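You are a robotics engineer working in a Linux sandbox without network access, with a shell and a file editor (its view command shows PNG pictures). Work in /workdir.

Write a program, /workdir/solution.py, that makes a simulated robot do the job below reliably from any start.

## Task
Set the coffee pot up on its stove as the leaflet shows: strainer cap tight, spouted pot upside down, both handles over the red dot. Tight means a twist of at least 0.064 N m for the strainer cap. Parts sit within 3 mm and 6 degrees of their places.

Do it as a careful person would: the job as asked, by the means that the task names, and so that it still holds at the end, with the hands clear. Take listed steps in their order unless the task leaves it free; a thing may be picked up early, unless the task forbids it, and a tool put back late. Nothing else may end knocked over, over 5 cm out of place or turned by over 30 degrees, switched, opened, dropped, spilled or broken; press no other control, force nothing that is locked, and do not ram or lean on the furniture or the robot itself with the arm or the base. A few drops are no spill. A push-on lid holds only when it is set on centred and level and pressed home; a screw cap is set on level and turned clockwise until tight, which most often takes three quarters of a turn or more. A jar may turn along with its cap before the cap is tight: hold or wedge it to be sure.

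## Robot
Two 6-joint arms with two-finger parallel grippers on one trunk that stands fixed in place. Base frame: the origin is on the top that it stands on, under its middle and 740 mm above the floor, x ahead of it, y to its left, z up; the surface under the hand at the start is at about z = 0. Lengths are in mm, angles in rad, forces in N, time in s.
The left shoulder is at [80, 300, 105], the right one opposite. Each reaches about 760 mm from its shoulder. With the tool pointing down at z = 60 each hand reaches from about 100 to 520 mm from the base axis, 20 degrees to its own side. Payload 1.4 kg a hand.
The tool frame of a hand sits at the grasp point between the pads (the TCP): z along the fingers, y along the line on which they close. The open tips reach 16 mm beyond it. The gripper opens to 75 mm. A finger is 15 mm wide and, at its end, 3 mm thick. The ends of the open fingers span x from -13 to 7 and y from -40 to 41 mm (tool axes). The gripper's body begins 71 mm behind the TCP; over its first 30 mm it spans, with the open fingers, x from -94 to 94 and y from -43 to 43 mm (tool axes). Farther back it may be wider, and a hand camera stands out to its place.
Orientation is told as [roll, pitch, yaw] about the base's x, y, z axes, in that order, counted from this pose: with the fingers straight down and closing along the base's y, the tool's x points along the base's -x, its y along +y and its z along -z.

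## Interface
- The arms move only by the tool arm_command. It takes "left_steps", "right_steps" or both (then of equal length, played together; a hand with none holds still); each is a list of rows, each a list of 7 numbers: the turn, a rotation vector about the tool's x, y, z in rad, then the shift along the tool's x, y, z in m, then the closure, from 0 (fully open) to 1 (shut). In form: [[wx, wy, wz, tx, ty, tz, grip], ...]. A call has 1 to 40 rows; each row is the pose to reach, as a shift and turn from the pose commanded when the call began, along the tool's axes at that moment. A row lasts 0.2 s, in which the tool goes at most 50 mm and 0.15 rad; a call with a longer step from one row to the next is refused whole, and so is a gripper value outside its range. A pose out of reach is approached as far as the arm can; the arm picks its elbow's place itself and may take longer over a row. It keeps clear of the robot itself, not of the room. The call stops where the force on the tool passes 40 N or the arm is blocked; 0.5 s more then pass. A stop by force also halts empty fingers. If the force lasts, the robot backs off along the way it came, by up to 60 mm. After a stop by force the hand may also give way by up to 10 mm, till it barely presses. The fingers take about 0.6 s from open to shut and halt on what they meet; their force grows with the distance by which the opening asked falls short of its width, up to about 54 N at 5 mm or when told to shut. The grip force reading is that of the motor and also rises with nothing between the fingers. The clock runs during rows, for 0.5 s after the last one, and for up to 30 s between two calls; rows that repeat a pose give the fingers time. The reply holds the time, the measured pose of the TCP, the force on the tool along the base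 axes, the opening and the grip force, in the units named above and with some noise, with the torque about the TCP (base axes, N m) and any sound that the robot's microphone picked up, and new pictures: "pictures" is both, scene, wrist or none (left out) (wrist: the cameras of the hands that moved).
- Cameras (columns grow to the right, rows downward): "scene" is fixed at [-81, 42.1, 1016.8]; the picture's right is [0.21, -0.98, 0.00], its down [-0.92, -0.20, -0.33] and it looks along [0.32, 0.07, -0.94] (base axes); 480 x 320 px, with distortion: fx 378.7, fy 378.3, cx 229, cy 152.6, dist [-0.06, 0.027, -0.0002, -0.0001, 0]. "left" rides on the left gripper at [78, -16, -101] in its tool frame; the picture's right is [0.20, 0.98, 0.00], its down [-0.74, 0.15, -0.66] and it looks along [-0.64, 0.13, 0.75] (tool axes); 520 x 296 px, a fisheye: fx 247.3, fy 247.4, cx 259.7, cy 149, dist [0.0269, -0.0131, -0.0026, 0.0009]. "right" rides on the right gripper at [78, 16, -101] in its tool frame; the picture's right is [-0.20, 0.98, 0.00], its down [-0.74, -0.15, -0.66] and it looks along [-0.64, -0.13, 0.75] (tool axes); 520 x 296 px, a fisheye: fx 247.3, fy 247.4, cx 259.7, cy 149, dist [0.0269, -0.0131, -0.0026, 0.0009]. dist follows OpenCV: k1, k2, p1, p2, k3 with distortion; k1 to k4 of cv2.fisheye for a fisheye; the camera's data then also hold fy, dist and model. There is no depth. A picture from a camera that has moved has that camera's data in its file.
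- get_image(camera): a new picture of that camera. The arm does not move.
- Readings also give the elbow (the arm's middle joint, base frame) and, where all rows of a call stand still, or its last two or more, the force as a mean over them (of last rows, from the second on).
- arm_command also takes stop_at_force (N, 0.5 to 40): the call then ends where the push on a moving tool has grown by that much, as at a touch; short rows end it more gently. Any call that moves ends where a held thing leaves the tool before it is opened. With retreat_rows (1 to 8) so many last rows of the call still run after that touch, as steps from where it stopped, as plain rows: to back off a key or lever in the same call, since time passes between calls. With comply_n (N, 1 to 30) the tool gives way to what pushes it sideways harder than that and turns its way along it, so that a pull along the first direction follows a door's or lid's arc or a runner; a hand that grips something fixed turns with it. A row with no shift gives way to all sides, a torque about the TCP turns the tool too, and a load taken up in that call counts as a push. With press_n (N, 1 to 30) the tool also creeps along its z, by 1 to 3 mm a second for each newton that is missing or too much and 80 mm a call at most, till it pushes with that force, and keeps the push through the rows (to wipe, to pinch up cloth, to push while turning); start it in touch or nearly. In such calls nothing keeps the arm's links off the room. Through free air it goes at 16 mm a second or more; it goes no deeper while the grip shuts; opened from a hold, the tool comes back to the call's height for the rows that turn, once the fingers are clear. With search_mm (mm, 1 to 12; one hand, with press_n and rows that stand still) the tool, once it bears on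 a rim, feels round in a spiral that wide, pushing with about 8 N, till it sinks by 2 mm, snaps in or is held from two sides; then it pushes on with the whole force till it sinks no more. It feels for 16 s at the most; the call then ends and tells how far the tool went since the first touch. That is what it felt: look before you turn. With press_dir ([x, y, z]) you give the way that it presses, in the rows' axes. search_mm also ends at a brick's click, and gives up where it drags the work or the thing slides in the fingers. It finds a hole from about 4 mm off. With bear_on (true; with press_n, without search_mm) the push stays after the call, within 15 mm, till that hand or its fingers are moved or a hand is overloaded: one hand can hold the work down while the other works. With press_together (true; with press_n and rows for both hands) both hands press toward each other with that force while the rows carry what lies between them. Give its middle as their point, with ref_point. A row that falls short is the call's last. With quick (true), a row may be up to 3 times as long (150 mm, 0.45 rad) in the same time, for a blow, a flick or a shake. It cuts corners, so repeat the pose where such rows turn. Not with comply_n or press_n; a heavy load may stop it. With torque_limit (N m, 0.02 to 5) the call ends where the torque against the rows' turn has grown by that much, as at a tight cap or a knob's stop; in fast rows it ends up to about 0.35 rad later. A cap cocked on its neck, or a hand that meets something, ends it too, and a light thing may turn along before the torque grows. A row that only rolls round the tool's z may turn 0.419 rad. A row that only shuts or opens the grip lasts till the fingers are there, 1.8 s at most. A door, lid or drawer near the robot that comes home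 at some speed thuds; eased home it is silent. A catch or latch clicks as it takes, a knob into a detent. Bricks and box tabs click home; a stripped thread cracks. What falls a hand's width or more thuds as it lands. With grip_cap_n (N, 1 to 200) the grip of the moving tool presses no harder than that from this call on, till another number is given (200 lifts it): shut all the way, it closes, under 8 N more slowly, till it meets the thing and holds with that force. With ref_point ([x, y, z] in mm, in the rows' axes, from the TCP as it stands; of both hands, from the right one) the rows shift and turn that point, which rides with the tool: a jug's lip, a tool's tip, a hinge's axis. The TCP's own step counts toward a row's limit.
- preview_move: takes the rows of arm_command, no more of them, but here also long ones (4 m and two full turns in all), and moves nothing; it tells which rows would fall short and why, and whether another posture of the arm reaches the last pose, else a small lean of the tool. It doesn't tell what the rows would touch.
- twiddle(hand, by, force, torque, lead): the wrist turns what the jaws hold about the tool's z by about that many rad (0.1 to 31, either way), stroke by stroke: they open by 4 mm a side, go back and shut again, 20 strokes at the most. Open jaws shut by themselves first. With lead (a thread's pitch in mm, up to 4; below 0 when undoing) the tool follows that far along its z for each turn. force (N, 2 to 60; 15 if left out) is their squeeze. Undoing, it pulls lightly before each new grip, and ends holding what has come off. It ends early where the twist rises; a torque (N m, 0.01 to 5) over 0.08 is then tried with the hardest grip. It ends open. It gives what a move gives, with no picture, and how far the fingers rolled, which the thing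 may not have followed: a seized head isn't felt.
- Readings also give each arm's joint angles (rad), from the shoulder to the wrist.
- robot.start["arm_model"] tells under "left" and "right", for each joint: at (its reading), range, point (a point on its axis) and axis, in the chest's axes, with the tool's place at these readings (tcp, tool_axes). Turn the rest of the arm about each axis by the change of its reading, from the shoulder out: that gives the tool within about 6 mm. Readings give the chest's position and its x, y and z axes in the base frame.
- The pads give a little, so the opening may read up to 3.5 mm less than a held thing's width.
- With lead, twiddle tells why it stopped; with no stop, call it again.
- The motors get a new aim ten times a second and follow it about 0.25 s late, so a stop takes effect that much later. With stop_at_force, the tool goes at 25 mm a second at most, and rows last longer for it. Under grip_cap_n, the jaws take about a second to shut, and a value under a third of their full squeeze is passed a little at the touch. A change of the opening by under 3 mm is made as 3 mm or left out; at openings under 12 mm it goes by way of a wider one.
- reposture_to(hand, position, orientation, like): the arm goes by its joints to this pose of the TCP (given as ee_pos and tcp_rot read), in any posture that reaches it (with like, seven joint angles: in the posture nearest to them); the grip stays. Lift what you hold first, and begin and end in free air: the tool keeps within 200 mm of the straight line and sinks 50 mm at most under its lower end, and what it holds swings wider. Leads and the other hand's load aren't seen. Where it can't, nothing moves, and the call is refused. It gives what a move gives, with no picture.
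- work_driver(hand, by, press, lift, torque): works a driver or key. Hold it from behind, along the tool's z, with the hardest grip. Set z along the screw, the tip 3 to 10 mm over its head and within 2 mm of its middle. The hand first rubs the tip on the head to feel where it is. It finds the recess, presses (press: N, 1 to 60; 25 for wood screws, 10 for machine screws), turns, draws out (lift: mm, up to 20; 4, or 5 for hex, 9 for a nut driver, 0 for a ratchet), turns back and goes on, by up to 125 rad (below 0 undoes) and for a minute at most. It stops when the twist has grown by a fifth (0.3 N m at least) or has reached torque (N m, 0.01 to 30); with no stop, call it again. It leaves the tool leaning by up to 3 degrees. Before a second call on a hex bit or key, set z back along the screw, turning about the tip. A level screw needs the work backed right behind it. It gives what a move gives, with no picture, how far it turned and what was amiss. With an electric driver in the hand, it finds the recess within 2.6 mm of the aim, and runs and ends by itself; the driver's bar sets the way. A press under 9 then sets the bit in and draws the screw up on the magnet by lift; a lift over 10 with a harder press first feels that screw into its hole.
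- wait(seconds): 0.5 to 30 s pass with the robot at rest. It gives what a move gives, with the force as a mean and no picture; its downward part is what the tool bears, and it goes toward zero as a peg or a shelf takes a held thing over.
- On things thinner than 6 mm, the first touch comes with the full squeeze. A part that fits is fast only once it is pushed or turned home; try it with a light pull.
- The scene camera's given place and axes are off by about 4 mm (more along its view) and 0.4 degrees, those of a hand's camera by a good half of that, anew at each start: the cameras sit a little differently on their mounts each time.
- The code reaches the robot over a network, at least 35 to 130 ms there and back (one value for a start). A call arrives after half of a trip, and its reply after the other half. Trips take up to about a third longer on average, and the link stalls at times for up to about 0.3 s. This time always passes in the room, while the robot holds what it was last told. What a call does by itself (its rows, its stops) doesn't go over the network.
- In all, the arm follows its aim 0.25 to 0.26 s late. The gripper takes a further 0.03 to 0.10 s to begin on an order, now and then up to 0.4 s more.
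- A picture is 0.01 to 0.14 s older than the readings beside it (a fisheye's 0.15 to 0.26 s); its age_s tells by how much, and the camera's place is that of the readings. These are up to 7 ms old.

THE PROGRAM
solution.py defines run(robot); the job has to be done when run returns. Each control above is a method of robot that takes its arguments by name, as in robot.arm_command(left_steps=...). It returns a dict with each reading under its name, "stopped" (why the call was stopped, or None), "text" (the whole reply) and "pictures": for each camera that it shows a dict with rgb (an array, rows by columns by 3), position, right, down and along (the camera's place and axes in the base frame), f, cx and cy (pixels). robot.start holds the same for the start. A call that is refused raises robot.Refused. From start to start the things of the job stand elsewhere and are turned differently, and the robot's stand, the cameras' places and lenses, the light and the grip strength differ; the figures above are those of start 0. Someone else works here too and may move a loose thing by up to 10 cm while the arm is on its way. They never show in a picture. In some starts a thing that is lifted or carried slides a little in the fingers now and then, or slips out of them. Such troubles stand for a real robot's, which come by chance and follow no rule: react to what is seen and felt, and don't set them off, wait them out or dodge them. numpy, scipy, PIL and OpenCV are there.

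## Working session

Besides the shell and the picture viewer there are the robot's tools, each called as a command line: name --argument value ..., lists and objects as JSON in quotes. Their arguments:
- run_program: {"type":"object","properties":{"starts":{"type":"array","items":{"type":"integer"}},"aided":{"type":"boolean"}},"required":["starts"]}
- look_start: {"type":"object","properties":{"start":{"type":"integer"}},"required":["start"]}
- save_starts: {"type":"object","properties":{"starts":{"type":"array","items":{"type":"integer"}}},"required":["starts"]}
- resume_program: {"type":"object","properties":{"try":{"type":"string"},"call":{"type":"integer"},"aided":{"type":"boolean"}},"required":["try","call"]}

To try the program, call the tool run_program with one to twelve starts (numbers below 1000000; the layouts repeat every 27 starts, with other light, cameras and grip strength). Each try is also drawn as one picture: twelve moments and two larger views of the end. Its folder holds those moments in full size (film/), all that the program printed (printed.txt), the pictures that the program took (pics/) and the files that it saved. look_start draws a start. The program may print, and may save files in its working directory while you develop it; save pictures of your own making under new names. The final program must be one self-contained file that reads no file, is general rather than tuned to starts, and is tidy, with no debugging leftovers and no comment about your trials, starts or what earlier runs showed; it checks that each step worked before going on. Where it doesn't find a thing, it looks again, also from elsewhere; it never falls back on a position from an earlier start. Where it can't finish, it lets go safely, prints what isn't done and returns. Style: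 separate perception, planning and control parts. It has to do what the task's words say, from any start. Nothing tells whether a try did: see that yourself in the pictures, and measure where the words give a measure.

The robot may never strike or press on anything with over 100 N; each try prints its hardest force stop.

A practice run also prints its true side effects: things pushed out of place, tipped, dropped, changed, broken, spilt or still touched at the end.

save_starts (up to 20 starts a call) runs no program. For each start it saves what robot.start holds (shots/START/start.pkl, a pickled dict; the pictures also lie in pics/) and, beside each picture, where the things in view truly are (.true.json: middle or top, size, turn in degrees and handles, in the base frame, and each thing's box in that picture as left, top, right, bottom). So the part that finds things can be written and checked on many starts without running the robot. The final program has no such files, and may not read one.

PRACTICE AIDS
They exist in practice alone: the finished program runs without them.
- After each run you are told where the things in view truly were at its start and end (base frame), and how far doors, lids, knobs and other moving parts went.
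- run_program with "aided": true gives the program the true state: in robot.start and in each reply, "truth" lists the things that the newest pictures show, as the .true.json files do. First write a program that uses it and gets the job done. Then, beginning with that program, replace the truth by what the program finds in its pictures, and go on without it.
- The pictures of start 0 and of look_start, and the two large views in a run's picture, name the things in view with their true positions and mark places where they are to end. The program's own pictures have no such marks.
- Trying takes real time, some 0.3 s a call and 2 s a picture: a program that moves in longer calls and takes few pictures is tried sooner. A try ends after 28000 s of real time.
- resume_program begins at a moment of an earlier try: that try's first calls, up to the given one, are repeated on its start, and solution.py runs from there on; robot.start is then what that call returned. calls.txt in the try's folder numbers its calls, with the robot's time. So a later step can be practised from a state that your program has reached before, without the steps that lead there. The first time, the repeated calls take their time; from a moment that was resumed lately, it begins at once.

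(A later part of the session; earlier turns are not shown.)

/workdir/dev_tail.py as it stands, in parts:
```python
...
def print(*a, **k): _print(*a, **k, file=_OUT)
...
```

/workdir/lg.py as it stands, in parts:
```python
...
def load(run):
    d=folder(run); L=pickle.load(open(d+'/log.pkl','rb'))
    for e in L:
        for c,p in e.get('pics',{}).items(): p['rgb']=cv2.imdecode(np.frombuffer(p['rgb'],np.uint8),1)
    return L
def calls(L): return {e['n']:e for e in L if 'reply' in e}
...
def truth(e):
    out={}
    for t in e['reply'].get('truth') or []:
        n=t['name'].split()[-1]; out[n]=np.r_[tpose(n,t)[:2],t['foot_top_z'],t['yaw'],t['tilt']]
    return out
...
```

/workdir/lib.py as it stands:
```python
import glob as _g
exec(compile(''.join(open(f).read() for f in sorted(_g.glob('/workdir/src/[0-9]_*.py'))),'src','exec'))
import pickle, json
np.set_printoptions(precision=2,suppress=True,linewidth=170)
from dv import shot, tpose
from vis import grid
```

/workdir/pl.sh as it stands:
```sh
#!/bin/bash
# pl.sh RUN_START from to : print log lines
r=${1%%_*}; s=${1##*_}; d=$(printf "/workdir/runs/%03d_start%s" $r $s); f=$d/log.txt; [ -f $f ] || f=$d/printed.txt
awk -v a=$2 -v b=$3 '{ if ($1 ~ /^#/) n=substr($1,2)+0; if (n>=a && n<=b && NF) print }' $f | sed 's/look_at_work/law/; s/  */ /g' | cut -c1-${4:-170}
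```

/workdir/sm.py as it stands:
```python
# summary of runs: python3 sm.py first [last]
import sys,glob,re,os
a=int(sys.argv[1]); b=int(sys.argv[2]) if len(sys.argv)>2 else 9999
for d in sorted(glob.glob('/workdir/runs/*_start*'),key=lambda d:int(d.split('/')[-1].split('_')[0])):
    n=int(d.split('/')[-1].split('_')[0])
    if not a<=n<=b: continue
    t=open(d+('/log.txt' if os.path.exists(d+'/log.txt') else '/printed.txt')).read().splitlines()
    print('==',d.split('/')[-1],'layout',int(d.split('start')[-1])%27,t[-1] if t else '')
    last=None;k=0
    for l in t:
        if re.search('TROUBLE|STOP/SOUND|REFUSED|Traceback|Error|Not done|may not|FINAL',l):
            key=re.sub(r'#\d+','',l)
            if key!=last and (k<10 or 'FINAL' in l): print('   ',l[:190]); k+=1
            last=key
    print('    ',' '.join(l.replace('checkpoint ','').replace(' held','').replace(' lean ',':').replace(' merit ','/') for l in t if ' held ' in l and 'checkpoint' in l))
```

```bash
cd /workdir; cp -r src src_029; python3 sm.py 29 | cut -c1-200; cat > t_scr4.py <<'E'
from lg import *
for d in sorted(glob.glob('runs/%03d_start*'%int(sys.argv[1])),key=lambda d:int(d.split('start')[1])):
    L=pickle.load(open(d+'/log.pkl','rb')); C=calls(L); prev=None; cum=np.zeros(3); s='';free=[]
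    for n,e in C.items():
        if not e['where'].startswith('turn<'): continue
        T=truth(e); h='left' if 'left_steps' in e['args'] else 'right'; tw=e['reply'][h+'_wrist_torque'][2]
        if prev is None:
            T0=truth(C[n-1]); prev=np.array([T0[k][4] if k in T0 else np.nan for k in ('cap','basket','boiler')])
        y=np.array([T[k][4] if k in T else np.nan for k in ('cap','basket','boiler')])
        ok=~np.isnan(y-prev); cum[ok]+=((prev-y+90)%360-90)[ok]; prev=np.where(np.isnan(y),prev,y)
        if 'draw_tight' in e['where']: s+=' %.2f(%d)'%(tw,cum[0]-cum[1])
        else: free.append(tw); light=cum.copy()
    if free: print(d[5:],'free %.2f max %.2f slip %d/%d'%(np.median(free),max(free),light[1],light[2]),s,'basket %d boiler %d'%tuple(cum[1:]))
E
python3 t_scr4.py 29
```

```text
== 029_start12 layout 12 END ['the basket in the boiler']
    #183 TROUBLE ('the pot cannot be made out in the fingers',) put_on<bring<place<work<run<run
    #200 TROUBLE ('the basket is not where it was',) __init__<put_on<bring<place<work<run
    #234 TROUBLE ('could not find the basket, cap',) complete<work<run<run<run<<module>
    Not done: the basket in the boiler; the cap on the basket; the pot on top; the pot's handle over the dot
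    FINAL boi 3.6/-11/y20/t52 bas 21.5/36/y0/t52 cap 46.1/76/y0/t52 pot 160.4/0/y-31/t0 calls 368
     #25 burner left:0.38/34 #46 boiler left:0.00/31 #61 basket left:0.25/29 #80 cap left:0.12/31 #182 pot left:0.38/30 #199 pot left:0.25/34
== 029_start2 layout 2 END []
    FINAL bur 0.9/16/y0/t0 boi 1.0/56/y-2/t0 bas 1.0/66/y0/t0 cap 1.0/124/y-0/t0 pot 1.4/119/y1/t0 calls 199
     #25 burner left:0.38/34 #45 boiler left:0.12/34 #62 basket left:0.25/32 #80 cap left:0.12/32 #186 pot right:0.52/26
== 029_start10 layout 10 END []
    FINAL bur 0.6/16/y-0/t0 boi 1.3/56/y-2/t0 bas 0.6/66/y0/t0 cap 0.6/124/y0/t0 pot 0.7/119/y-1/t0 calls 214
     #29 burner right:0.38/34 #50 boiler right:0.12/34 #67 basket right:0.38/30 #86 cap right:0.12/31 #199 pot right:0.52/28
== 029_start3 layout 3 END []
    #56 TROUBLE ('the boiler has been moved',) check<reach_for<bring<place<work<run
    FINAL bur 0.9/16/y0/t0 boi 1.3/56/y0/t0 bas 2.4/66/y-0/t0 cap 2.4/124/y0/t0 pot 2.7/119/y0/t0 calls 232
     #25 burner left:0.38/34 #47 boiler right:0.38/30 #63 boiler left:0.12/36 #81 basket left:0.25/26 #99 cap left:0.25/30 #203 pot right:0.12/30 #218 pot left:0.38/27
== 029_start1 layout 1 END []
    FINAL bur 1.0/16/y-0/t0 boi 0.6/56/y-3/t0 bas 1.2/66/y-0/t0 cap 1.2/124/y0/t0 pot 1.4/119/y0/t0 calls 226
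     #29 burner left:0.38/34 #51 boiler left:0.12/33 #70 basket left:0.38/30 #89 cap left:0.38/28 #211 pot left:0.38/30
== 029_start11 layout 11 END ['the basket in the boiler']
    #63 STOP/SOUND stopped in row 18 (left hand): the held thing left the tool; the commanded pose is now the measured one ['heard: thud'] put_on<bring<place
    #63 TROUBLE ('the left arm was stopped: stopped in row 18 (left hand): the held thing left the tool; the commanded pose is now the measured one',) play<follow<_follow<travel<put_on<bring
    #91 TROUBLE ('could not find the basket',) complete<work<run<run<run<<module>
    Not done: the basket in the boiler; the cap on the basket; the cap tight; the boiler's handle over the dot; the pot on top; the pot's handle over the dot
    FINAL boi 2.1/56/y1/t0 bas 97.7/-14/y0/t111 cap 157.7/0/y-0/t0 pot 248.7/0/y-155/t0 calls 232
     #26 burner left:0.38/34 #46 boiler left:0.12/34 #62 basket left:0.25/31
== 029_start8 layout 8 END ['the burner in its ring']
    #22 TROUBLE ('the right arm was stopped: out of reach',) play<follow<_follow<go<reach_for<bring
    Not done: the burner in its ring; the boiler on the posts; the basket in the boiler; the cap on the basket; the cap tight; the boiler's handle over the dot; the pot on top; the pot's handle 
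    FINAL bur 134.8/0/y-0/t0 boi 213.5/0/y-28/t0 bas 222.2/0/y0/t0 cap 102.9/0/y-0/t0 pot 217.2/0/y159/t0 calls 58
     
== 029_start0 layout 0 END []
    #204 TROUBLE ('the left arm finds no clear way',) random_way<route<route<travel<put_on<bring
    #207 TROUBLE ('the basket is not where it was',) __init__<put_on<bring<place<work<run
    FINAL bur 1.2/16/y-0/t0 boi 1.7/56/y1/t0 bas 2.5/66/y-0/t0 cap 2.5/124/y-0/t0 pot 2.9/119/y0/t0 calls 242
     #32 burner left:0.38/34 #55 boiler left:0.12/34 #71 basket left:0.25/31 #95 cap left:0.12/31 #204 pot left:-0.30/25 #229 pot right:0.52/34
== 029_start5 layout 5 END []
    FINAL bur 0.7/16/y0/t0 boi 0.2/56/y-3/t0 bas 0.8/66/y0/t0 cap 0.8/124/y-0/t0 pot 1.1/119/y0/t0 calls 213
     #24 burner right:0.38/34 #44 boiler left:0.12/33 #60 basket left:0.38/30 #80 cap left:0.25/31 #186 pot right:0.12/33 #199 pot left:0.25/29
== 029_start14 layout 14 END []
    FINAL bur 1.3/16/y0/t0 boi 1.1/56/y-1/t0 bas 0.8/66/y-0/t0 cap 0.8/124/y0/t0 pot 0.8/119/y0/t0 calls 227
     #44 burner left:0.38/32 #70 boiler right:0.12/33 #89 basket right:0.38/30 #109 cap right:0.25/31 #214 pot right:0.25/29
== 029_start13 layout 13 END []
    #60 STOP/SOUND stopped in row 3 (left hand): the force on the tool passed its limit at 40 N (the readings are from after the stop); the commanded pose is now the measured one [] grip<bring<p
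    #60 TROUBLE ('the left arm was stopped: stopped in row 3 (left hand): the force on the tool passed its limit at 40 N (the readings are from after the stop); the commanded pose is now the mea
    #89 TROUBLE ('the left arm was stopped: out of reach',) play<follow<_follow<go<reach_for<bring
    #101 TROUBLE ('the left arm finds no clear way',) random_way<route<route<travel<put_on<bring
    FINAL bur 0.5/16/y0/t0 boi 1.0/56/y-1/t0 bas 1.0/66/y0/t0 cap 1.0/124/y-0/t0 pot 1.9/119/y0/t0 calls 233
     #28 burner left:0.38/34 #46 boiler left:0.12/33 #74 basket left:0.25/35 #101 cap left:-0.15/32 #117 cap left:0.25/47 #220 pot left:0.52/26
== 029_start9 layout 9 END []
    FINAL bur 0.8/16/y0/t0 boi 1.5/56/y-1/t0 bas 0.8/66/y-0/t0 cap 0.8/124/y-0/t0 pot 1.2/119/y0/t0 calls 216
     #30 burner right:0.38/34 #51 boiler right:0.52/28 #67 basket right:0.38/30 #86 cap left:0.25/30 #202 pot right:0.38/30
029_start0 free 0.05 max 0.10 slip 2/2  0.07(708) 0.12(713) 0.05(717) 0.16(721) 0.15(721) basket 6 boiler 3
029_start1 free 0.05 max 0.08 slip 3/3  0.07(706) 0.07(711) 0.13(715) 0.11(719) 0.20(720) 0.19(721) basket 10 boiler 8
029_start2 free 0.06 max 0.14 slip 1/1  0.06(711) 0.09(715) 0.08(720) 0.07(721) 0.19(721) 0.18(720) basket 10 boiler 3
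029_start3 free 0.06 max 0.09 slip 2/2  0.15(708) 0.14(713) basket 2 boiler 2
029_start5 free 0.05 max 0.11 slip 2/2  0.10(707) 0.18(712) 0.13(715) 0.21(719) 0.21(720) basket 7 boiler 6
029_start9 free 0.05 max 0.09 slip 4/3  0.06(704) 0.10(708) 0.11(713) 0.12(716) 0.20(719) 0.20(720) basket 10 boiler 4
029_start10 free 0.05 max 0.10 slip 2/2  0.12(709) 0.09(713) 0.10(718) 0.21(720) 0.22(720) basket 8 boiler 3
029_start12 free 0.06 max 0.09 slip 1/2  0.04(707) 0.08(711) 0.14(716) 0.14(720) basket 2 boiler 3
029_start13 free 0.05 max 0.09 slip 2/2  0.13(707) 0.12(711) 0.15(716) 0.17(719) basket 3 boiler 3
029_start14 free 0.06 max 0.12 slip 3/2  0.10(709) 0.07(713) 0.15(718) 0.18(720) basket 5 boiler 5
```

```bash
cd /workdir && ./pl.sh 29_12 170 202 190; echo; ./pl.sh 29_8 14 34 190
```

```text
#170 press twist 0.08 lag-twist 0.33 F [-0.3, -1.1, 23.5] err [-2.2 3.1 -4.8]
#171 press twist 0.14 lag-twist 0.30 F [-0.4, -1.5, 23.8] err [-2.1 2.8 -5.5]
#172 press twist 0.14 lag-twist 0.35 F [-0.7, -2.5, 22.3] err [-2.2 2.8 -6.3]
#175 look l cap | cap 0.97/64/0 sto 0.83/23/1 bas 0.94/19/0 pot 1.00/74/0 MISS [-0.2 -0.1 -0.5] y0.0 t0.0 true [ 0. 0. -6.2] y0 t0
#175 checkpoint the boiler's handle over the dot
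#176 straighten l boiler | boi 0.62/24/0 boi 0.62/24/0 sto 0.80/51/1 bas 1.00/21/0 cap 0.97/64/0 MISS [-0.3 -0. -0. ] y-0.1 t-0.1 true [0.4 0.4 0. ] y-1 t0
#176 checkpoint the pot on top
#177 check l pot | pot 1.00/66/0 
#178 check l pot | pot 0.97/69/1 
#179 check l pot | pot 0.90/68/2 
#181 grip l pot | pot 0.91/43/1 
#182 lift l pot | pot 0.06/44/2 pot 0.21/42/2 NOT SEEN {'pot'} 
#182 checkpoint pot held left lean 0.38 merit 30
#183 law l pot,basket | pot 0.03/44/2 pot 0.23/42/4 cap 0.00/24/0 NOT SEEN {'pot', 'basket'} MISS [-7.9 6.3 39. ] y-0.2 t2.7 true [-25.9 27.8 17. ] y0 t3
#183 TROUBLE ('the pot cannot be made out in the fingers',) put_on<bring<place<work<run<run
Setback: the pot cannot be made out in the fingers
#185 put_down l pot | pot 0.03/44/2 pot 0.10/42/2 NOT SEEN {'pot'} 
#190 put_down l pot | pot 1.00/64/1 
#191 checkpoint the pot on top
#192 check l pot | pot 1.00/65/3 
#193 check l pot | pot 0.99/67/1 
#194 check l pot | pot 0.98/65/3 
#195 home_in l pot | pot 1.00/63/3 
#196 home_in l pot | pot 0.87/62/27 
#198 grip l pot | pot 0.90/42/18 
#199 lift l pot | pot 1.00/44/0 
#199 checkpoint pot held left lean 0.25 merit 34
#200 law l pot,basket | pot 1.00/44/0 sto 0.72/18/1 cap 0.17/14/0 NOT SEEN {'basket'} MISS [ 0.9 -0.1 32.1] y-0.3 t0.1 true [-20.3 0.8 61. ] y-1 t0
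#200 TROUBLE ('the basket is not where it was',) __init__<put_on<bring<place<work<run
Setback: the basket is not where it was
#202 put_down l pot | pot 1.00/44/0 

#15 calibrate r stove | sto 0.97/118/1 boi 0.78/88/1 cap 0.98/64/1 
#16 calibrate r stove | sto 0.91/138/1 bur 0.50/32/0 boi 0.85/59/1 cap 0.83/64/1 
#17 calibrate r stove | sto 0.82/134/1 bur 1.00/32/0 boi 0.74/88/1 cap 1.00/17/0 
#18 confirm r basket | bas 0.91/86/1 sto 0.98/88/2 
#19 confirm r pot | pot 0.85/84/3 sto 0.95/83/1 
#19 checkpoint the burner in its ring
#20 check r burner | bur 0.97/32/1 sto 0.88/41/1 cap 1.00/31/0 pot 0.91/88/1 
#21 check r burner | bur 1.00/32/3 sto 0.92/48/0 cap 0.95/40/0 pot 0.66/79/2 
#22 TROUBLE ('the right arm was stopped: out of reach',) play<follow<_follow<go<reach_for<bring
Setback: the right arm was stopped: out of reach
#22 checkpoint the burner in its ring
#24 check r burner | bur 1.00/32/2 sto 0.93/40/0 cap 1.00/32/0 pot 0.89/88/1 
#25 check r burner | bur 1.00/32/2 sto 0.92/48/3 cap 0.97/40/0 pot 0.56/80/0 
#26 TROUBLE ('the right arm was stopped: out of reach',) play<follow<_follow<go<reach_for<bring
Setback: the right arm was stopped: out of reach
#26 checkpoint the burner in its ring
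#28 check r burner | bur 1.00/32/1 sto 0.89/47/0 cap 0.94/16/1 pot 0.86/74/0 
#29 check r burner | bur 1.00/32/0 sto 0.92/49/1 cap 0.92/25/0 pot 0.66/61/0 
#30 TROUBLE ('the right arm was stopped: out of reach',) play<follow<_follow<go<reach_for<bring
Setback: the right arm was stopped: out of reach
#30 checkpoint the burner in its ring
#32 check r burner | bur 1.00/32/0 sto 0.89/35/0 cap 0.79/29/0 pot 0.92/88/0 
#33 check r burner | bur 1.00/32/0 sto 0.92/48/0 cap 0.90/41/0 pot 0.75/79/1 
#34 TROUBLE ('the right arm was stopped: out of reach',) play<follow<_follow<go<reach_for<bring
Setback: the right arm was stopped: out of reach
```

```bash
cd /workdir && ./pl.sh 29_13 52 64 190; ./pl.sh 29_13 86 120 160; echo; ./pl.sh 29_0 195 216 190
```

```text
#52 law l boiler,stove | boi 0.90/59/0 sto 0.97/29/1 MISS [ 0.5 -0. 0.7] y0.0 t1.9 true [ 1.4 0.6 -2. ] y2 t2
#55 leave_on_stove l boiler | boi 0.95/84/1 sto 0.95/40/1 pot 1.00/24/0 MISS [-0. 0.1 0.1] y-0.1 t-0.0 true [-0.5 0.1 0. ] y2 t0
#55 checkpoint the basket in the boiler
#56 check l basket | bas 0.97/88/1 sto 0.94/48/1 boi 1.00/33/2 
#57 check l basket | bas 0.88/86/1 sto 0.82/50/0 boi 0.87/23/0 
#58 check l basket | bas 0.85/86/1 sto 0.81/48/1 boi 0.08/13/0 
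#60 STOP/SOUND stopped in row 3 (left hand): the force on the tool passed its limit at 40 N (the readings are from after the stop); the commanded pose is now the measured one [] grip<bring<p
#60 TROUBLE ('the left arm was stopped: stopped in row 3 (left hand): the force on the tool passed its limit at 40 N (the readings are from after the stop); the commanded pose is now the mea
Setback: the left arm was stopped: stopped in row 3 (left hand): the force on the tool passed its limit at 40 N (the readings are from after the stop); the commanded pose is now the measured
#63 put_down l basket | bas 0.58/69/27 bas 0.94/68/1 
#87 leave_on_stove l basket | bas 0.68/86/1 bas 0.76/86/1 sto 0.97/60/1 boi 1.00/24/0 pot 1.00/51/1 MISS [0.4 0.1 0. ] y-0.0 t0.1 true [ 0.4 -0.7 0. ] y0 t0
#87 checkpoint the cap on the basket
#88 check l cap | cap 0.94/64/1 
#89 TROUBLE ('the left arm was stopped: out of reach',) play<follow<_follow<go<reach_for<bring
Setback: the left arm was stopped: out of reach
#91 checkpoint the cap on the basket
#92 check l cap | cap 0.92/64/0 
#93 TROUBLE ('the left arm was stopped: out of reach',) play<follow<_follow<go<reach_for<bring
Setback: the left arm was stopped: out of reach
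#95 checkpoint the cap on the basket
#96 check l cap | cap 0.92/64/0 
#97 check l cap | cap 0.77/64/0 
#98 check l cap | cap 0.62/64/2 
#100 grip l cap | cap 0.78/45/1 cap 0.91/45/1 
#101 lift l cap | cap 0.98/46/0 
#101 checkpoint cap held left lean -0.15 merit 32
#101 TROUBLE ('the left arm finds no clear way',) random_way<route<route<travel<put_on<bring
#102 TROUBLE ('the left arm finds no clear way',) random_way<route<route<travel<put_on<bring
Setback: the left arm finds no clear way
#104 put_down l cap | cap 0.87/46/0 
#109 put_down l cap | cap 0.56/64/0 
#109 checkpoint the cap on the basket
#111 check l cap | cap 0.62/64/1 sto 1.00/29/0 bas 0.71/14/0 pot 1.00/38/1 
#112 check l cap | cap 0.77/64/1 sto 0.94/36/0 pot 0.96/24/1 
#113 check l cap | cap 0.81/64/0 sto 0.89/28/0 pot 0.67/24/0 
#114 home_in l cap | cap 0.77/64/5 sto 0.79/29/1 pot 0.96/24/0 
#116 grip l cap | cap 0.90/42/1 sto 0.90/29/0 pot 0.92/24/0 
#117 lift l cap | cap 0.91/43/0 sto 0.78/32/2 pot 0.94/52/2 
#117 checkpoint cap held left lean 0.25 merit 47
#118 law l cap,basket | cap 0.77/43/0 cap 0.80/43/0 bas 0.59/53/1 bas 0.78/53/3 sto 0.98/52/0 boi 1.00/24/1 pot 0.98/88/4 MISS [ 0.6 -0.1 17.2] y0.0 t0.5 true [
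#119 law l cap,basket | cap 0.97/43/0 bas 0.49/42/0 bas 0.76/42/4 sto 0.91/58/1 boi 1.00/24/0 pot 1.00/88/0 MISS [-0.1 1. 11.2] y0.0 t0.5 true [-0.3 1. 10.8] y-
#120 law l cap,basket | cap 1.00/43/0 bas 0.56/37/0 bas 0.78/37/1 sto 0.95/61/0 boi 1.00/24/0 pot 0.98/88/2 MISS [0. 0.6 7.4] y0.0 t0.5 true [-0.3 1. 6.8] y-0 t

#195 look l cap | cap 0.94/64/0 sto 0.82/38/0 bas 1.00/19/0 pot 0.96/27/0 MISS [-0.1 0.1 -0.1] y0.0 t0.2 true [ 0. 0. -6.2] y-0 t0
#196 checkpoint the boiler's handle over the dot
#197 straighten l boiler | boi 1.00/20/1 sto 0.98/103/0 bas 1.00/20/1 cap 1.00/64/1 pot 0.98/88/0 MISS [ 0.9 -0.5 0. ] y0.1 t0.0 true [ 1.3 -0.5 0. ] y0 t0
#197 checkpoint the pot on top
#198 check l pot | pot 0.99/88/0 sto 1.00/93/6 boi 1.00/22/0 bas 1.00/21/0 cap 0.81/64/1 
#199 check l pot | pot 0.98/88/0 sto 0.98/111/4 bas 1.00/21/0 cap 0.50/38/2 
#200 check l pot | pot 0.97/77/0 sto 0.98/89/1 
#201 home_in l pot | pot 0.94/77/2 sto 0.98/89/1 
#203 grip l pot | pot 1.00/48/1 sto 0.96/104/2 
#204 lift l pot | pot 1.00/48/0 sto 0.99/107/0 bas 0.79/19/0 cap 0.31/16/1 
#204 checkpoint pot held left lean -0.30 merit 25
#204 TROUBLE ('the left arm finds no clear way',) random_way<route<route<travel<put_on<bring
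#207 law l pot,basket | pot 0.88/47/1 sto 0.84/37/0 cap 0.00/15/0 NOT SEEN {'basket'} MISS [ 3.8 -3.5 30.5] y-0.7 t0.9 true [ 2.9 -3.3 28. ] y0 t1
#207 TROUBLE ('the basket is not where it was',) __init__<put_on<bring<place<work<run
Setback: the basket is not where it was
#209 put_down l pot | pot 0.90/47/0 sto 0.99/79/1 cap 0.65/37/1 
#214 put_down l pot | pot 0.99/88/0 sto 0.95/60/1 cap 0.92/64/0 
```

```bash
cd /workdir && wc -l src/* && cat src/1_geometry.py src/2_models.py
```

```text
   176 src/1_geometry.py
   247 src/2_models.py
   145 src/3_perception.py
   318 src/4_tracking.py
   218 src/5_eyes.py
   439 src/6_planning.py
   233 src/7_control.py
   529 src/8_job.py
  2305 total
"""Sets a flip coffee pot up on its spirit stove.

The order is the leaflet's: burner into the ring, boiler onto the posts, basket into the
boiler, strainer cap screwed tight, spouted pot upside down on top, handles over the dot.

Parts of the file: geometry, models, perception, planning, control, the job.
Lengths are in mm, angles in rad, forces in N. Poses are 4 x 4 matrices.
"""
import itertools
from collections import Counter, namedtuple
from functools import partial
from math import acos, asin, atan2, cos, hypot, pi, radians, sin

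import cv2
import numpy as np
from scipy.ndimage import gaussian_filter1d, maximum_filter1d
from scipy.spatial.transform import Rotation


class Trouble(Exception):
    """A step could not be done."""


class Missing(Trouble):
    """A thing is not seen where it should be."""

    def __init__(self, name):
        super().__init__(f"the {name} is not where it was")
        self.name = name


# ======================================================================================
# Geometry
# ======================================================================================

def rot_x(a):
    return np.array([[1, 0, 0], [0, cos(a), -sin(a)], [0, sin(a), cos(a)]])


def rot_y(a):
    return np.array([[cos(a), 0, sin(a)], [0, 1, 0], [-sin(a), 0, cos(a)]])


def rot_z(a):
    return np.array([[cos(a), -sin(a), 0], [sin(a), cos(a), 0], [0, 0, 1]])


def pose(position=(0, 0, 0), rotation=None):
    matrix = np.eye(4)
    matrix[:3, 3] = position
    if rotation is not None:
        matrix[:3, :3] = rotation
    return matrix


def upright(x=0.0, y=0.0, z=0.0, yaw=0.0):
    return pose((x, y, z), rot_z(yaw))


def raised(matrix, height):
    return pose((0, 0, height)) @ matrix


def inverse(matrix):
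    return pose(-matrix[:3, :3].T @ matrix[:3, 3], matrix[:3, :3].T)


def carry(matrix, points):
    return np.asarray(points, float) @ matrix[:3, :3].T + matrix[:3, 3]


def from_twist(twist):
    """The pose of a shift and a rotation vector."""
    return pose(twist[:3], cv2.Rodrigues(np.array(twist[3:], float))[0])


def to_twist(matrix):
    return np.concatenate([matrix[:3, 3], cv2.Rodrigues(matrix[:3, :3].copy())[0].ravel()])


def adjoint(matrix):
    """Takes small twists from a frame to the frame that it is given in."""
    result = np.kron(np.eye(2), matrix[:3, :3])
    result[:3, 3:] = np.cross(matrix[:3, 3], matrix[:3, :3].T).T
    return result


def yaw_of(matrix):
    return atan2(matrix[1, 0] - matrix[0, 1], matrix[0, 0] + matrix[1, 1])


def tilt_of(matrix):
    return acos(min(1.0, matrix[2, 2]))


def wrap(angle):
    return (angle + pi) % (2 * pi) - pi


def norm(vectors):
    return np.linalg.norm(vectors, axis=-1)


def unit(vectors):
    return vectors / (norm(vectors)[..., None] + 1e-12)


def ring(radius, z, count, x=0.0):
    angles = np.arange(count) * 2 * pi / count
    return np.column_stack([x + radius * np.cos(angles), radius * np.sin(angles), np.full(count, z)])


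def lattice(xs, ys, zs):
    return np.array(list(itertools.product(xs, ys, zs)), float)


class Solid:
    """A box, or an upright cylinder, with its middle and half sizes."""

    def __init__(self, frame, half, is_round):
        self.frame, self.half, self.is_round = frame, np.array(half, float), is_round

    def placed(self, frame):
        return Solid(frame @ self.frame, self.half, self.is_round)

    def local(self, points):
        return (points - self.frame[:3, 3]) @ self.frame[:3, :3]

    def hides(self, points, eye, grow):
        """Which points the solid, grown on all sides, hides from the eye."""
        start = self.local(points)
        way = self.local(eye) - start + 1e-9
        half = self.half + grow
        low, high = (-half - start) / way, (half - start) / way
        enter, leave = np.minimum(low, high).max(-1), np.maximum(low, high).min(-1)
        if self.is_round:
            a = (way[:, :2] ** 2).sum(1)
            b = (way[:, :2] * start[:, :2]).sum(1)
            root = np.sqrt(np.maximum(b * b - a * ((start[:, :2] ** 2).sum(1) - half[0] ** 2), 0))
            enter, leave = np.maximum(enter, (-b - root) / a), np.minimum(leave, (-b + root) / a)
        return (enter < leave) & (leave > 0) & (enter < 1)

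    def outline(self):
        """Points along the edges."""
        x, y, z = self.half
        if self.is_round:
            return carry(self.frame, np.vstack([ring(x, h, 12) for h in (-z, 0, z)]))
        return carry(self.frame, lattice((-x, 0, x), (-y, y), (-z, z)))


class SolidSet:
    """Many solids, for quick distances."""

    def __init__(self, solids):
        self.frames = np.array([solid.frame for solid in solids])
        self.halves = np.array([solid.half for solid in solids])
        self.is_round = np.array([solid.is_round for solid in solids])

    def distances(self, points):
        """From each solid (rows) to each point (columns); below zero inside."""
        local = np.abs((points - self.frames[:, None, :3, 3]) @ self.frames[:, :3, :3])
        local[self.is_round, :, 0] = norm(local[self.is_round, :, :2])
        local[self.is_round, :, 1] = 0
        beyond = local - self.halves[:, None]
        return norm(np.maximum(beyond, 0)) + np.minimum(beyond.max(-1), 0)


def cylinder(radius, bottom, top):
    return Solid(pose((0, 0, (bottom + top) / 2)), (radius, radius, (top - bottom) / 2), True)


def box(low, high):
    low, high = np.array(low, float), np.array(high, float)
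    return Solid(pose((low + high) / 2), (high - low) / 2, False)


# ======================================================================================
# Models: the robot
# ======================================================================================

HANDS = ("left", "right")
MIRROR = {"left": -1, "right": 1}
FOOT = {"left": np.array([60.0, 300.0, 0.0]), "right": np.array([60.0, -300.0, 0.0])}
SHOULDER_OUT, SHOULDER_UP, UPPER_ARM, WRIST_DROP = 20.0, 105.0, 264.0, 74.0
FOREARM, ELBOW_CRANK = hypot(245, 60), atan2(60, 245)
WRIST_IN_TOOL = np.array([-44.0, 0.0, -166.3])
MOVING_JOINTS = [0, 1, 3, 4, 5, 6]
JOINT_LOW = np.array([-2.583, -1.535, 0.035, -1.535, 0.035, -2.059])
JOINT_HIGH = np.array([3.019, 2.059, 3.054, 1.535, 3.106, 2.059])
JOINT_STIFFNESS = np.array([80.0, 80.0, 80.0, 10.0, 10.0, 10.0])
DOWN = np.diag([-1.0, 1.0, -1.0])
FULL_OPENING = 75.0
CAMERA_IN_TOOL = {
    hand: pose((78.2, 16.1 * m, -99.8), rot_z(m * 0.2049) @ rot_y(-0.7163) @ rot_z(pi / 2))
    for hand, m in MIRROR.items()}

# A finger from its end back: z, the x of its two edges, and its thickness (tool axes).
FINGER_PROFILE = np.array([[15.5, -4, 6.5, 3], [0, -19, 8, 6], [-20, -38, 9, 10],
                           [-40, -62, 10, 19], [-58, -98, 10, 27], [-80, -98, 10, 27]])


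def arm_chain(hand, q):
    """The tool's pose, and a point on each joint's axis with the axes."""
    m = MIRROR[hand]
    swing = rot_z(m * q[0])
    out, side, up = swing.T
    shoulder = FOOT[hand] + SHOULDER_OUT * out + SHOULDER_UP * up
    elbow = shoulder + UPPER_ARM * (sin(q[1]) * out + cos(q[1]) * up)
    slope = q[1] + q[2] - ELBOW_CRANK
    knuckle = elbow + FOREARM * (sin(slope) * out + cos(slope) * up)
    pitched = swing @ rot_y(q[1] + q[2] + q[3] - pi)
    wrist = knuckle - WRIST_DROP * pitched[:, 2]
    turned = pitched @ rot_x(-m * (q[4] - pi / 2)) @ rot_z(-m * q[5])
    tool = pose(wrist - turned @ DOWN @ WRIST_IN_TOOL, turned @ DOWN)
    points = np.array([FOOT[hand], shoulder, elbow, knuckle, wrist, wrist])
    axes = np.array([m * up, side, side, side, -m * pitched[:, 0], -m * turned[:, 2]])
    return tool, points, axes


def tool_pose(hand, q):
    return arm_chain(hand, q)[0]


def jacobian(hand, q):
    tool, points, axes = arm_chain(hand, q)
    return np.vstack([np.cross(axes, tool[:3, 3] - points).T, axes.T])


def joints_for(hand, tool):
    """The joint angles, elbow up, for a pose of the tool; None beyond the arm's length."""
    m = MIRROR[hand]
    x, y, z = carry(tool, WRIST_IN_TOOL) - FOOT[hand]
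    swing = atan2(y, x)
    rest = rot_z(-swing) @ tool[:3, :3] @ DOWN
    pitch = atan2(rest[0, 2], rest[2, 2])
    out = hypot(x, y) - SHOULDER_OUT + WRIST_DROP * sin(pitch)
    up = z - SHOULDER_UP + WRIST_DROP * cos(pitch)
    cosine = (out ** 2 + up ** 2 - UPPER_ARM ** 2 - FOREARM ** 2) / (2 * UPPER_ARM * FOREARM)
    if abs(cosine) > 0.985:
        return None
    bend = acos(cosine)
    lift = atan2(out, up) - atan2(FOREARM * sin(bend), UPPER_ARM + FOREARM * cosine)
    elbow = bend + ELBOW_CRANK
    return np.array([m * swing, lift, elbow, pitch + pi - lift - elbow,
                     pi / 2 + m * asin(rest[1, 2]), -m * atan2(rest[1, 0], rest[1, 1])])


def finger_balls(opening):
    """Balls (x, y, z, radius) that fill both fingers, in the tool frame."""
    balls = []
    for z in (14, 10, 5, 0, -6, -12, -20, -29, -40, -55, -70):
        back, front, thick = (np.interp(-z, -FINGER_PROFILE[:, 0], FINGER_PROFILE[:, k])
                              for k in (1, 2, 3))
        radius = thick / 2
        for x in np.linspace(back + radius, front - radius, 3 if z > -10 else 5):
            balls += [(x, side * (opening / 2 + radius), z, radius) for side in (-1, 1)]
    return np.array(balls)


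def palm_balls(hand):
    """Balls round the gripper's body and its camera, in the tool frame."""
    y = CAMERA_IN_TOOL[hand][1, 3]
    return np.array([(x, side, -96, 27) for x in (-12, -45, -78) for side in (-30, 0, 30)]
                    + [(-44, 0, -135, 36), (15, y / 2, -122, 14), (45, y, -122, 14), (84, y, -109, 24)])


def link_balls(points, axes, m):
    """Balls along the upper arm (the first six), the forearm and the wrist."""
    _, shoulder, elbow, knuckle, wrist, _ = points
    crank = elbow + 0.18 * (knuckle - elbow) + 40 * np.cross(unit(knuckle - elbow), axes[1])
    centres = np.vstack([np.linspace(shoulder, elbow, 6), elbow, np.linspace(crank, knuckle, 6),
                         wrist, wrist - m * 55 * axes[4]])
    return np.column_stack([centres, [44] * 6 + [54, 46, 38, 36, 36, 38, 46, 38, 40]])


def arm_balls(hand, q, fingers, tool=None):
    """Balls round a whole arm: 15 for its links, then the hand's."""
    read_tool, points, axes = arm_chain(hand, q)
    balls = np.vstack([palm_balls(hand), fingers])
    balls[:, :3] = carry(read_tool if tool is None else tool, balls[:, :3])
    return np.vstack([link_balls(points, axes, MIRROR[hand]), balls])


MAST = [cylinder(52, 0, 40), cylinder(36, 0, 130), box((-180, -60, 590), (-90, 60, 730)),
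        cylinder(20, 0, 520).placed(pose((0, 0, 100), rot_y(-0.335)))]
ARM_STANDS = [solid.placed(pose(FOOT[hand])) for hand in HANDS
              for solid in (box((-38, -102, 0), (38, 102, 20)), cylinder(50, 0, 110))]
MAST_SET, OPEN_FINGERS = SolidSet(MAST), finger_balls(FULL_OPENING)


def mast_gap(hand, q):
    """The gap between arm and mast as the robot reckons it; it follows no command without one."""
    if q[0] < 0.7:
        return np.inf
    balls = arm_balls(hand, q, OPEN_FINGERS)[2:]
    return (MAST_SET.distances(balls[:, :3]) - balls[:, 3]).min()


def press_offset(hand, q, push):
    """The offset of the commands that makes the soft joints press straight down with a force."""
    return -push * jacobian(hand, q)[2] / 1000 / JOINT_STIFFNESS


def is_in_range(q, margin=0.0):
    return q is not None and (q > JOINT_LOW + margin).all() and (q < JOINT_HIGH - margin).all()


# ======================================================================================
# Models: the things
# ======================================================================================
# A thing's frame lies on its axis at its foot; x points to the handle or to the red dot.

BRIGHTNESS, WARMTH, REDNESS, BLUE = range(4)
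FALL, DARK_LINE, RISE, END_OF_SMOOTH = -1, 0, 1, 2

# An outline to fit: points with their outward directions and tangents, the picture channel
# it shows in, what that channel does on the way out, from which side it can be used, and how
# far it seems shifted toward the eye, as the edge of a rounded, mirroring rim does.
Edge = namedtuple("Edge", "points outward tangent channel look side drift")

# solids: its shape. edges: for the exact fit. patches: (material, points) for the search.
Thing = namedtuple("Thing", "height has_yaw solids edges patches")


def round_edge(radius, z, channel, look, side="all", drift=0.0, x=0.0, count=48):
    outward = ring(1, 0, count)
    return Edge(ring(radius, z, count, x), outward, np.cross((0, 0, 1), outward), channel, look, side, drift)


def straight_edge(start, end, outward, channel, look, side="all", count=20):
    points = np.linspace(start, end, count + 2)[1:-1]
    return Edge(points, np.tile(outward, (count, 1)), np.tile(unit(points[1] - points[0]), (count, 1)),
                channel, look, side, 0.0)


def board_edges(z, side):
    corners = [(-54.6, -52.1, z), (98.4, -52.1, z), (98.4, 52.1, z), (-54.6, 52.1, z)]
    outward = [(0, -1, 0), (1, 0, 0), (0, 1, 0), (-1, 0, 0)]
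    return [straight_edge(corners[k], corners[(k + 1) % 4], outward[k], BRIGHTNESS, RISE, side)
            for k in range(4)]


def can(handle_z, rims, extra=()):
    """The boiler and the pot: a metal can with a black handle."""
    handle = [straight_edge((47, 0, handle_z), (86, 0, handle_z), (0, 7.0 * side, 0),
                            BRIGHTNESS, RISE, "rod", 12) for side in (-1, 1)]
    return Thing(
        60, True,
        [cylinder(28, 0, 60), cylinder(7, 28, 88).placed(pose((0, 0, handle_z), rot_y(pi / 2))), *extra],
        rims + handle,
        [("metal", np.vstack([ring(21, 60, 10), ring(9, 60, 4)])),
         ("wood", ring(39, 60, 14)[1:]),
         ("black", lattice((52, 62, 72, 82), [0], [handle_z])),
         ("wood", np.vstack([lattice((60, 80), (-17, 17), [handle_z]), (100, 0, handle_z)]))])


THINGS = {
    "stove": Thing(
        67, True,
        [box((-55, -52, 0), (98, 52, 14))]
        + [box((27, -2, 14), (39, 2, 67)).placed(upright(yaw=pi / 4 + k * pi / 2)) for k in range(4)],
        board_edges(14, "far") + board_edges(2.0, "near")
        + [round_edge(27.2, 21.3, BRIGHTNESS, FALL, "far"), round_edge(23.95, 21.4, BRIGHTNESS, RISE, "near"),
           round_edge(7.05, 15.2, REDNESS, FALL, x=80.7, count=20)],
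        [("brown", np.vstack([lattice((-46, 0, 44, 66, 90), (-43, 43), [14]),
                              lattice((-46, 44, 60), (-12, 12), [14])])),
         ("red", ring(2, 14, 3, 80.7)),
         ("wood", np.vstack([lattice((-40, 0, 40, 80), (-68, 68), [7]),
                             lattice((-71, 114), (-30, 30), [7])]))]),
    "burner": Thing(
        24, False, [cylinder(22, 0, 17), cylinder(17, 0, 24)],
        [round_edge(10.95, 24.7, WARMTH, RISE, drift=1.5, count=32), round_edge(21.75, 0.4, WARMTH, FALL, "foot")],
        [("metal", ring(4, 24, 4)), ("brass", ring(18, 21, 10)), ("wood", ring(38, 14, 10))]),
    "boiler": can(43.7, [round_edge(27.9, 59.9, WARMTH, RISE, drift=0.55, count=64),
                         round_edge(28.0, 0, BRIGHTNESS, END_OF_SMOOTH, "foot", count=64)]),
    "basket": Thing(
        68, False, [cylinder(26, 0, 50), cylinder(28, 49, 53), cylinder(23.5, 50, 68)],
        [round_edge(21.05, 68.7, BRIGHTNESS, RISE, drift=1.3), round_edge(28.1, 52.6, WARMTH, RISE, "near"),
         round_edge(24.45, 58.5, BRIGHTNESS, DARK_LINE, "near"), round_edge(25.05, 0.5, WARMTH, FALL, "foot")],
        [("brown", np.vstack([ring(14, 66, 8), ring(5, 66, 3)])), ("thin metal", ring(24.5, 64, 12)),
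         ("wood", ring(43, 58, 12))]),
    "cap": Thing(
        13, False, [cylinder(25.4, 0, 12.5)],
        [round_edge(25.1, 13.2, WARMTH, RISE, drift=4.0, count=64), round_edge(25.4, 0, WARMTH, FALL, "foot"),
         round_edge(3.8, 13.7, BRIGHTNESS, DARK_LINE, "close", drift=1.9, count=12),
         round_edge(11.9, 13.7, BRIGHTNESS, DARK_LINE, "close", drift=1.9, count=32)],
        [("bright metal", ring(21, 13, 10)), ("metal", ring(10, 13, 6)), ("wood", ring(33, 12, 12))]),
    "pot": can(15.4, [round_edge(28.0, 59.7, WARMTH, RISE, drift=3.3, count=64),
                    round_edge(27.7, -1.5, WARMTH, FALL, "foot")],
               [box((-59, -5, 14), (-28, 5, 56))]),
}

# The leaflet leans back from its foot at y = -96; the wall is behind it.
LEAFLET_FACE = pose((0, -96, 0), rot_x(radians(60)))
LEAFLET_SOLIDS = [box((-212, 0, -12), (212, 308, 0)).placed(LEAFLET_FACE),
                  box((-212, -20, 0), (212, 98, 130)), box((-212, 50, 0), (212, 98, 265))]
WALL, WALL_BEHIND_LEAFLET = box((-450, 0, 0), (450, 300, 900)), 115
LEAFLET_PATCHES = [
    ("bright metal", carry(LEAFLET_FACE, np.vstack([lattice(range(-190, 200, 38), [12], [0]),
                                                    lattice((-196, 196), (30, 130, 170, 280), [0]),
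                                                    lattice((-100, 2, 100), (50, 110, 200), [0])]))),
    ("brown", carry(LEAFLET_FACE, [(-140, 190, 0), (-160, 194, 0), (65, 45, 0), (180, 52, 0),
                                   (125, 50, 0), (175, 90, 0), (125, 92, 0)])),
    ("wood", np.vstack([lattice(range(-200, 201, 50), [-112], [0]), lattice((-232, 232), [-90], [0])]))]

# How a part goes on: what carries it, its seat above that thing's foot, its play there, and the
# heights above the seat at which it first meets that thing and from which it finds its own way.
# How it is held: its width, the height of the finger ends above its foot, how far behind them its
# axis passes, and the best lean of the hand.
Part = namedtuple("Part", "base seat play entry guided width tip_height depth lean")
PARTS = {
    "burner": Part("stove", 16, 1.2, 51, 4.0, 44, 12.5, 2, 0.38),
    "boiler": Part("stove", 56, 1.2, 11, 4.0, 56, 32, 10, 0.1),
    "basket": Part("boiler", 10, 0.5, 50, 3.0, 48, 57, 5, 0.1),
    "cap": Part("basket", 64.2, 0.3, 4, 2.3, 51, 3.5, 5, 0.0),
    "pot": Part("basket", 53, 0.8, 18, 3.0, 56, 30, 10, 0.1),
}
THREAD_PITCH, THREAD_LENGTH = 3.0, 6.0

# Pressed down this hard, the basket does not turn along: while the cap runs free, and till it is tight.
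LIGHT_PRESS, FULL_PRESS = 16.0, 27.0
```

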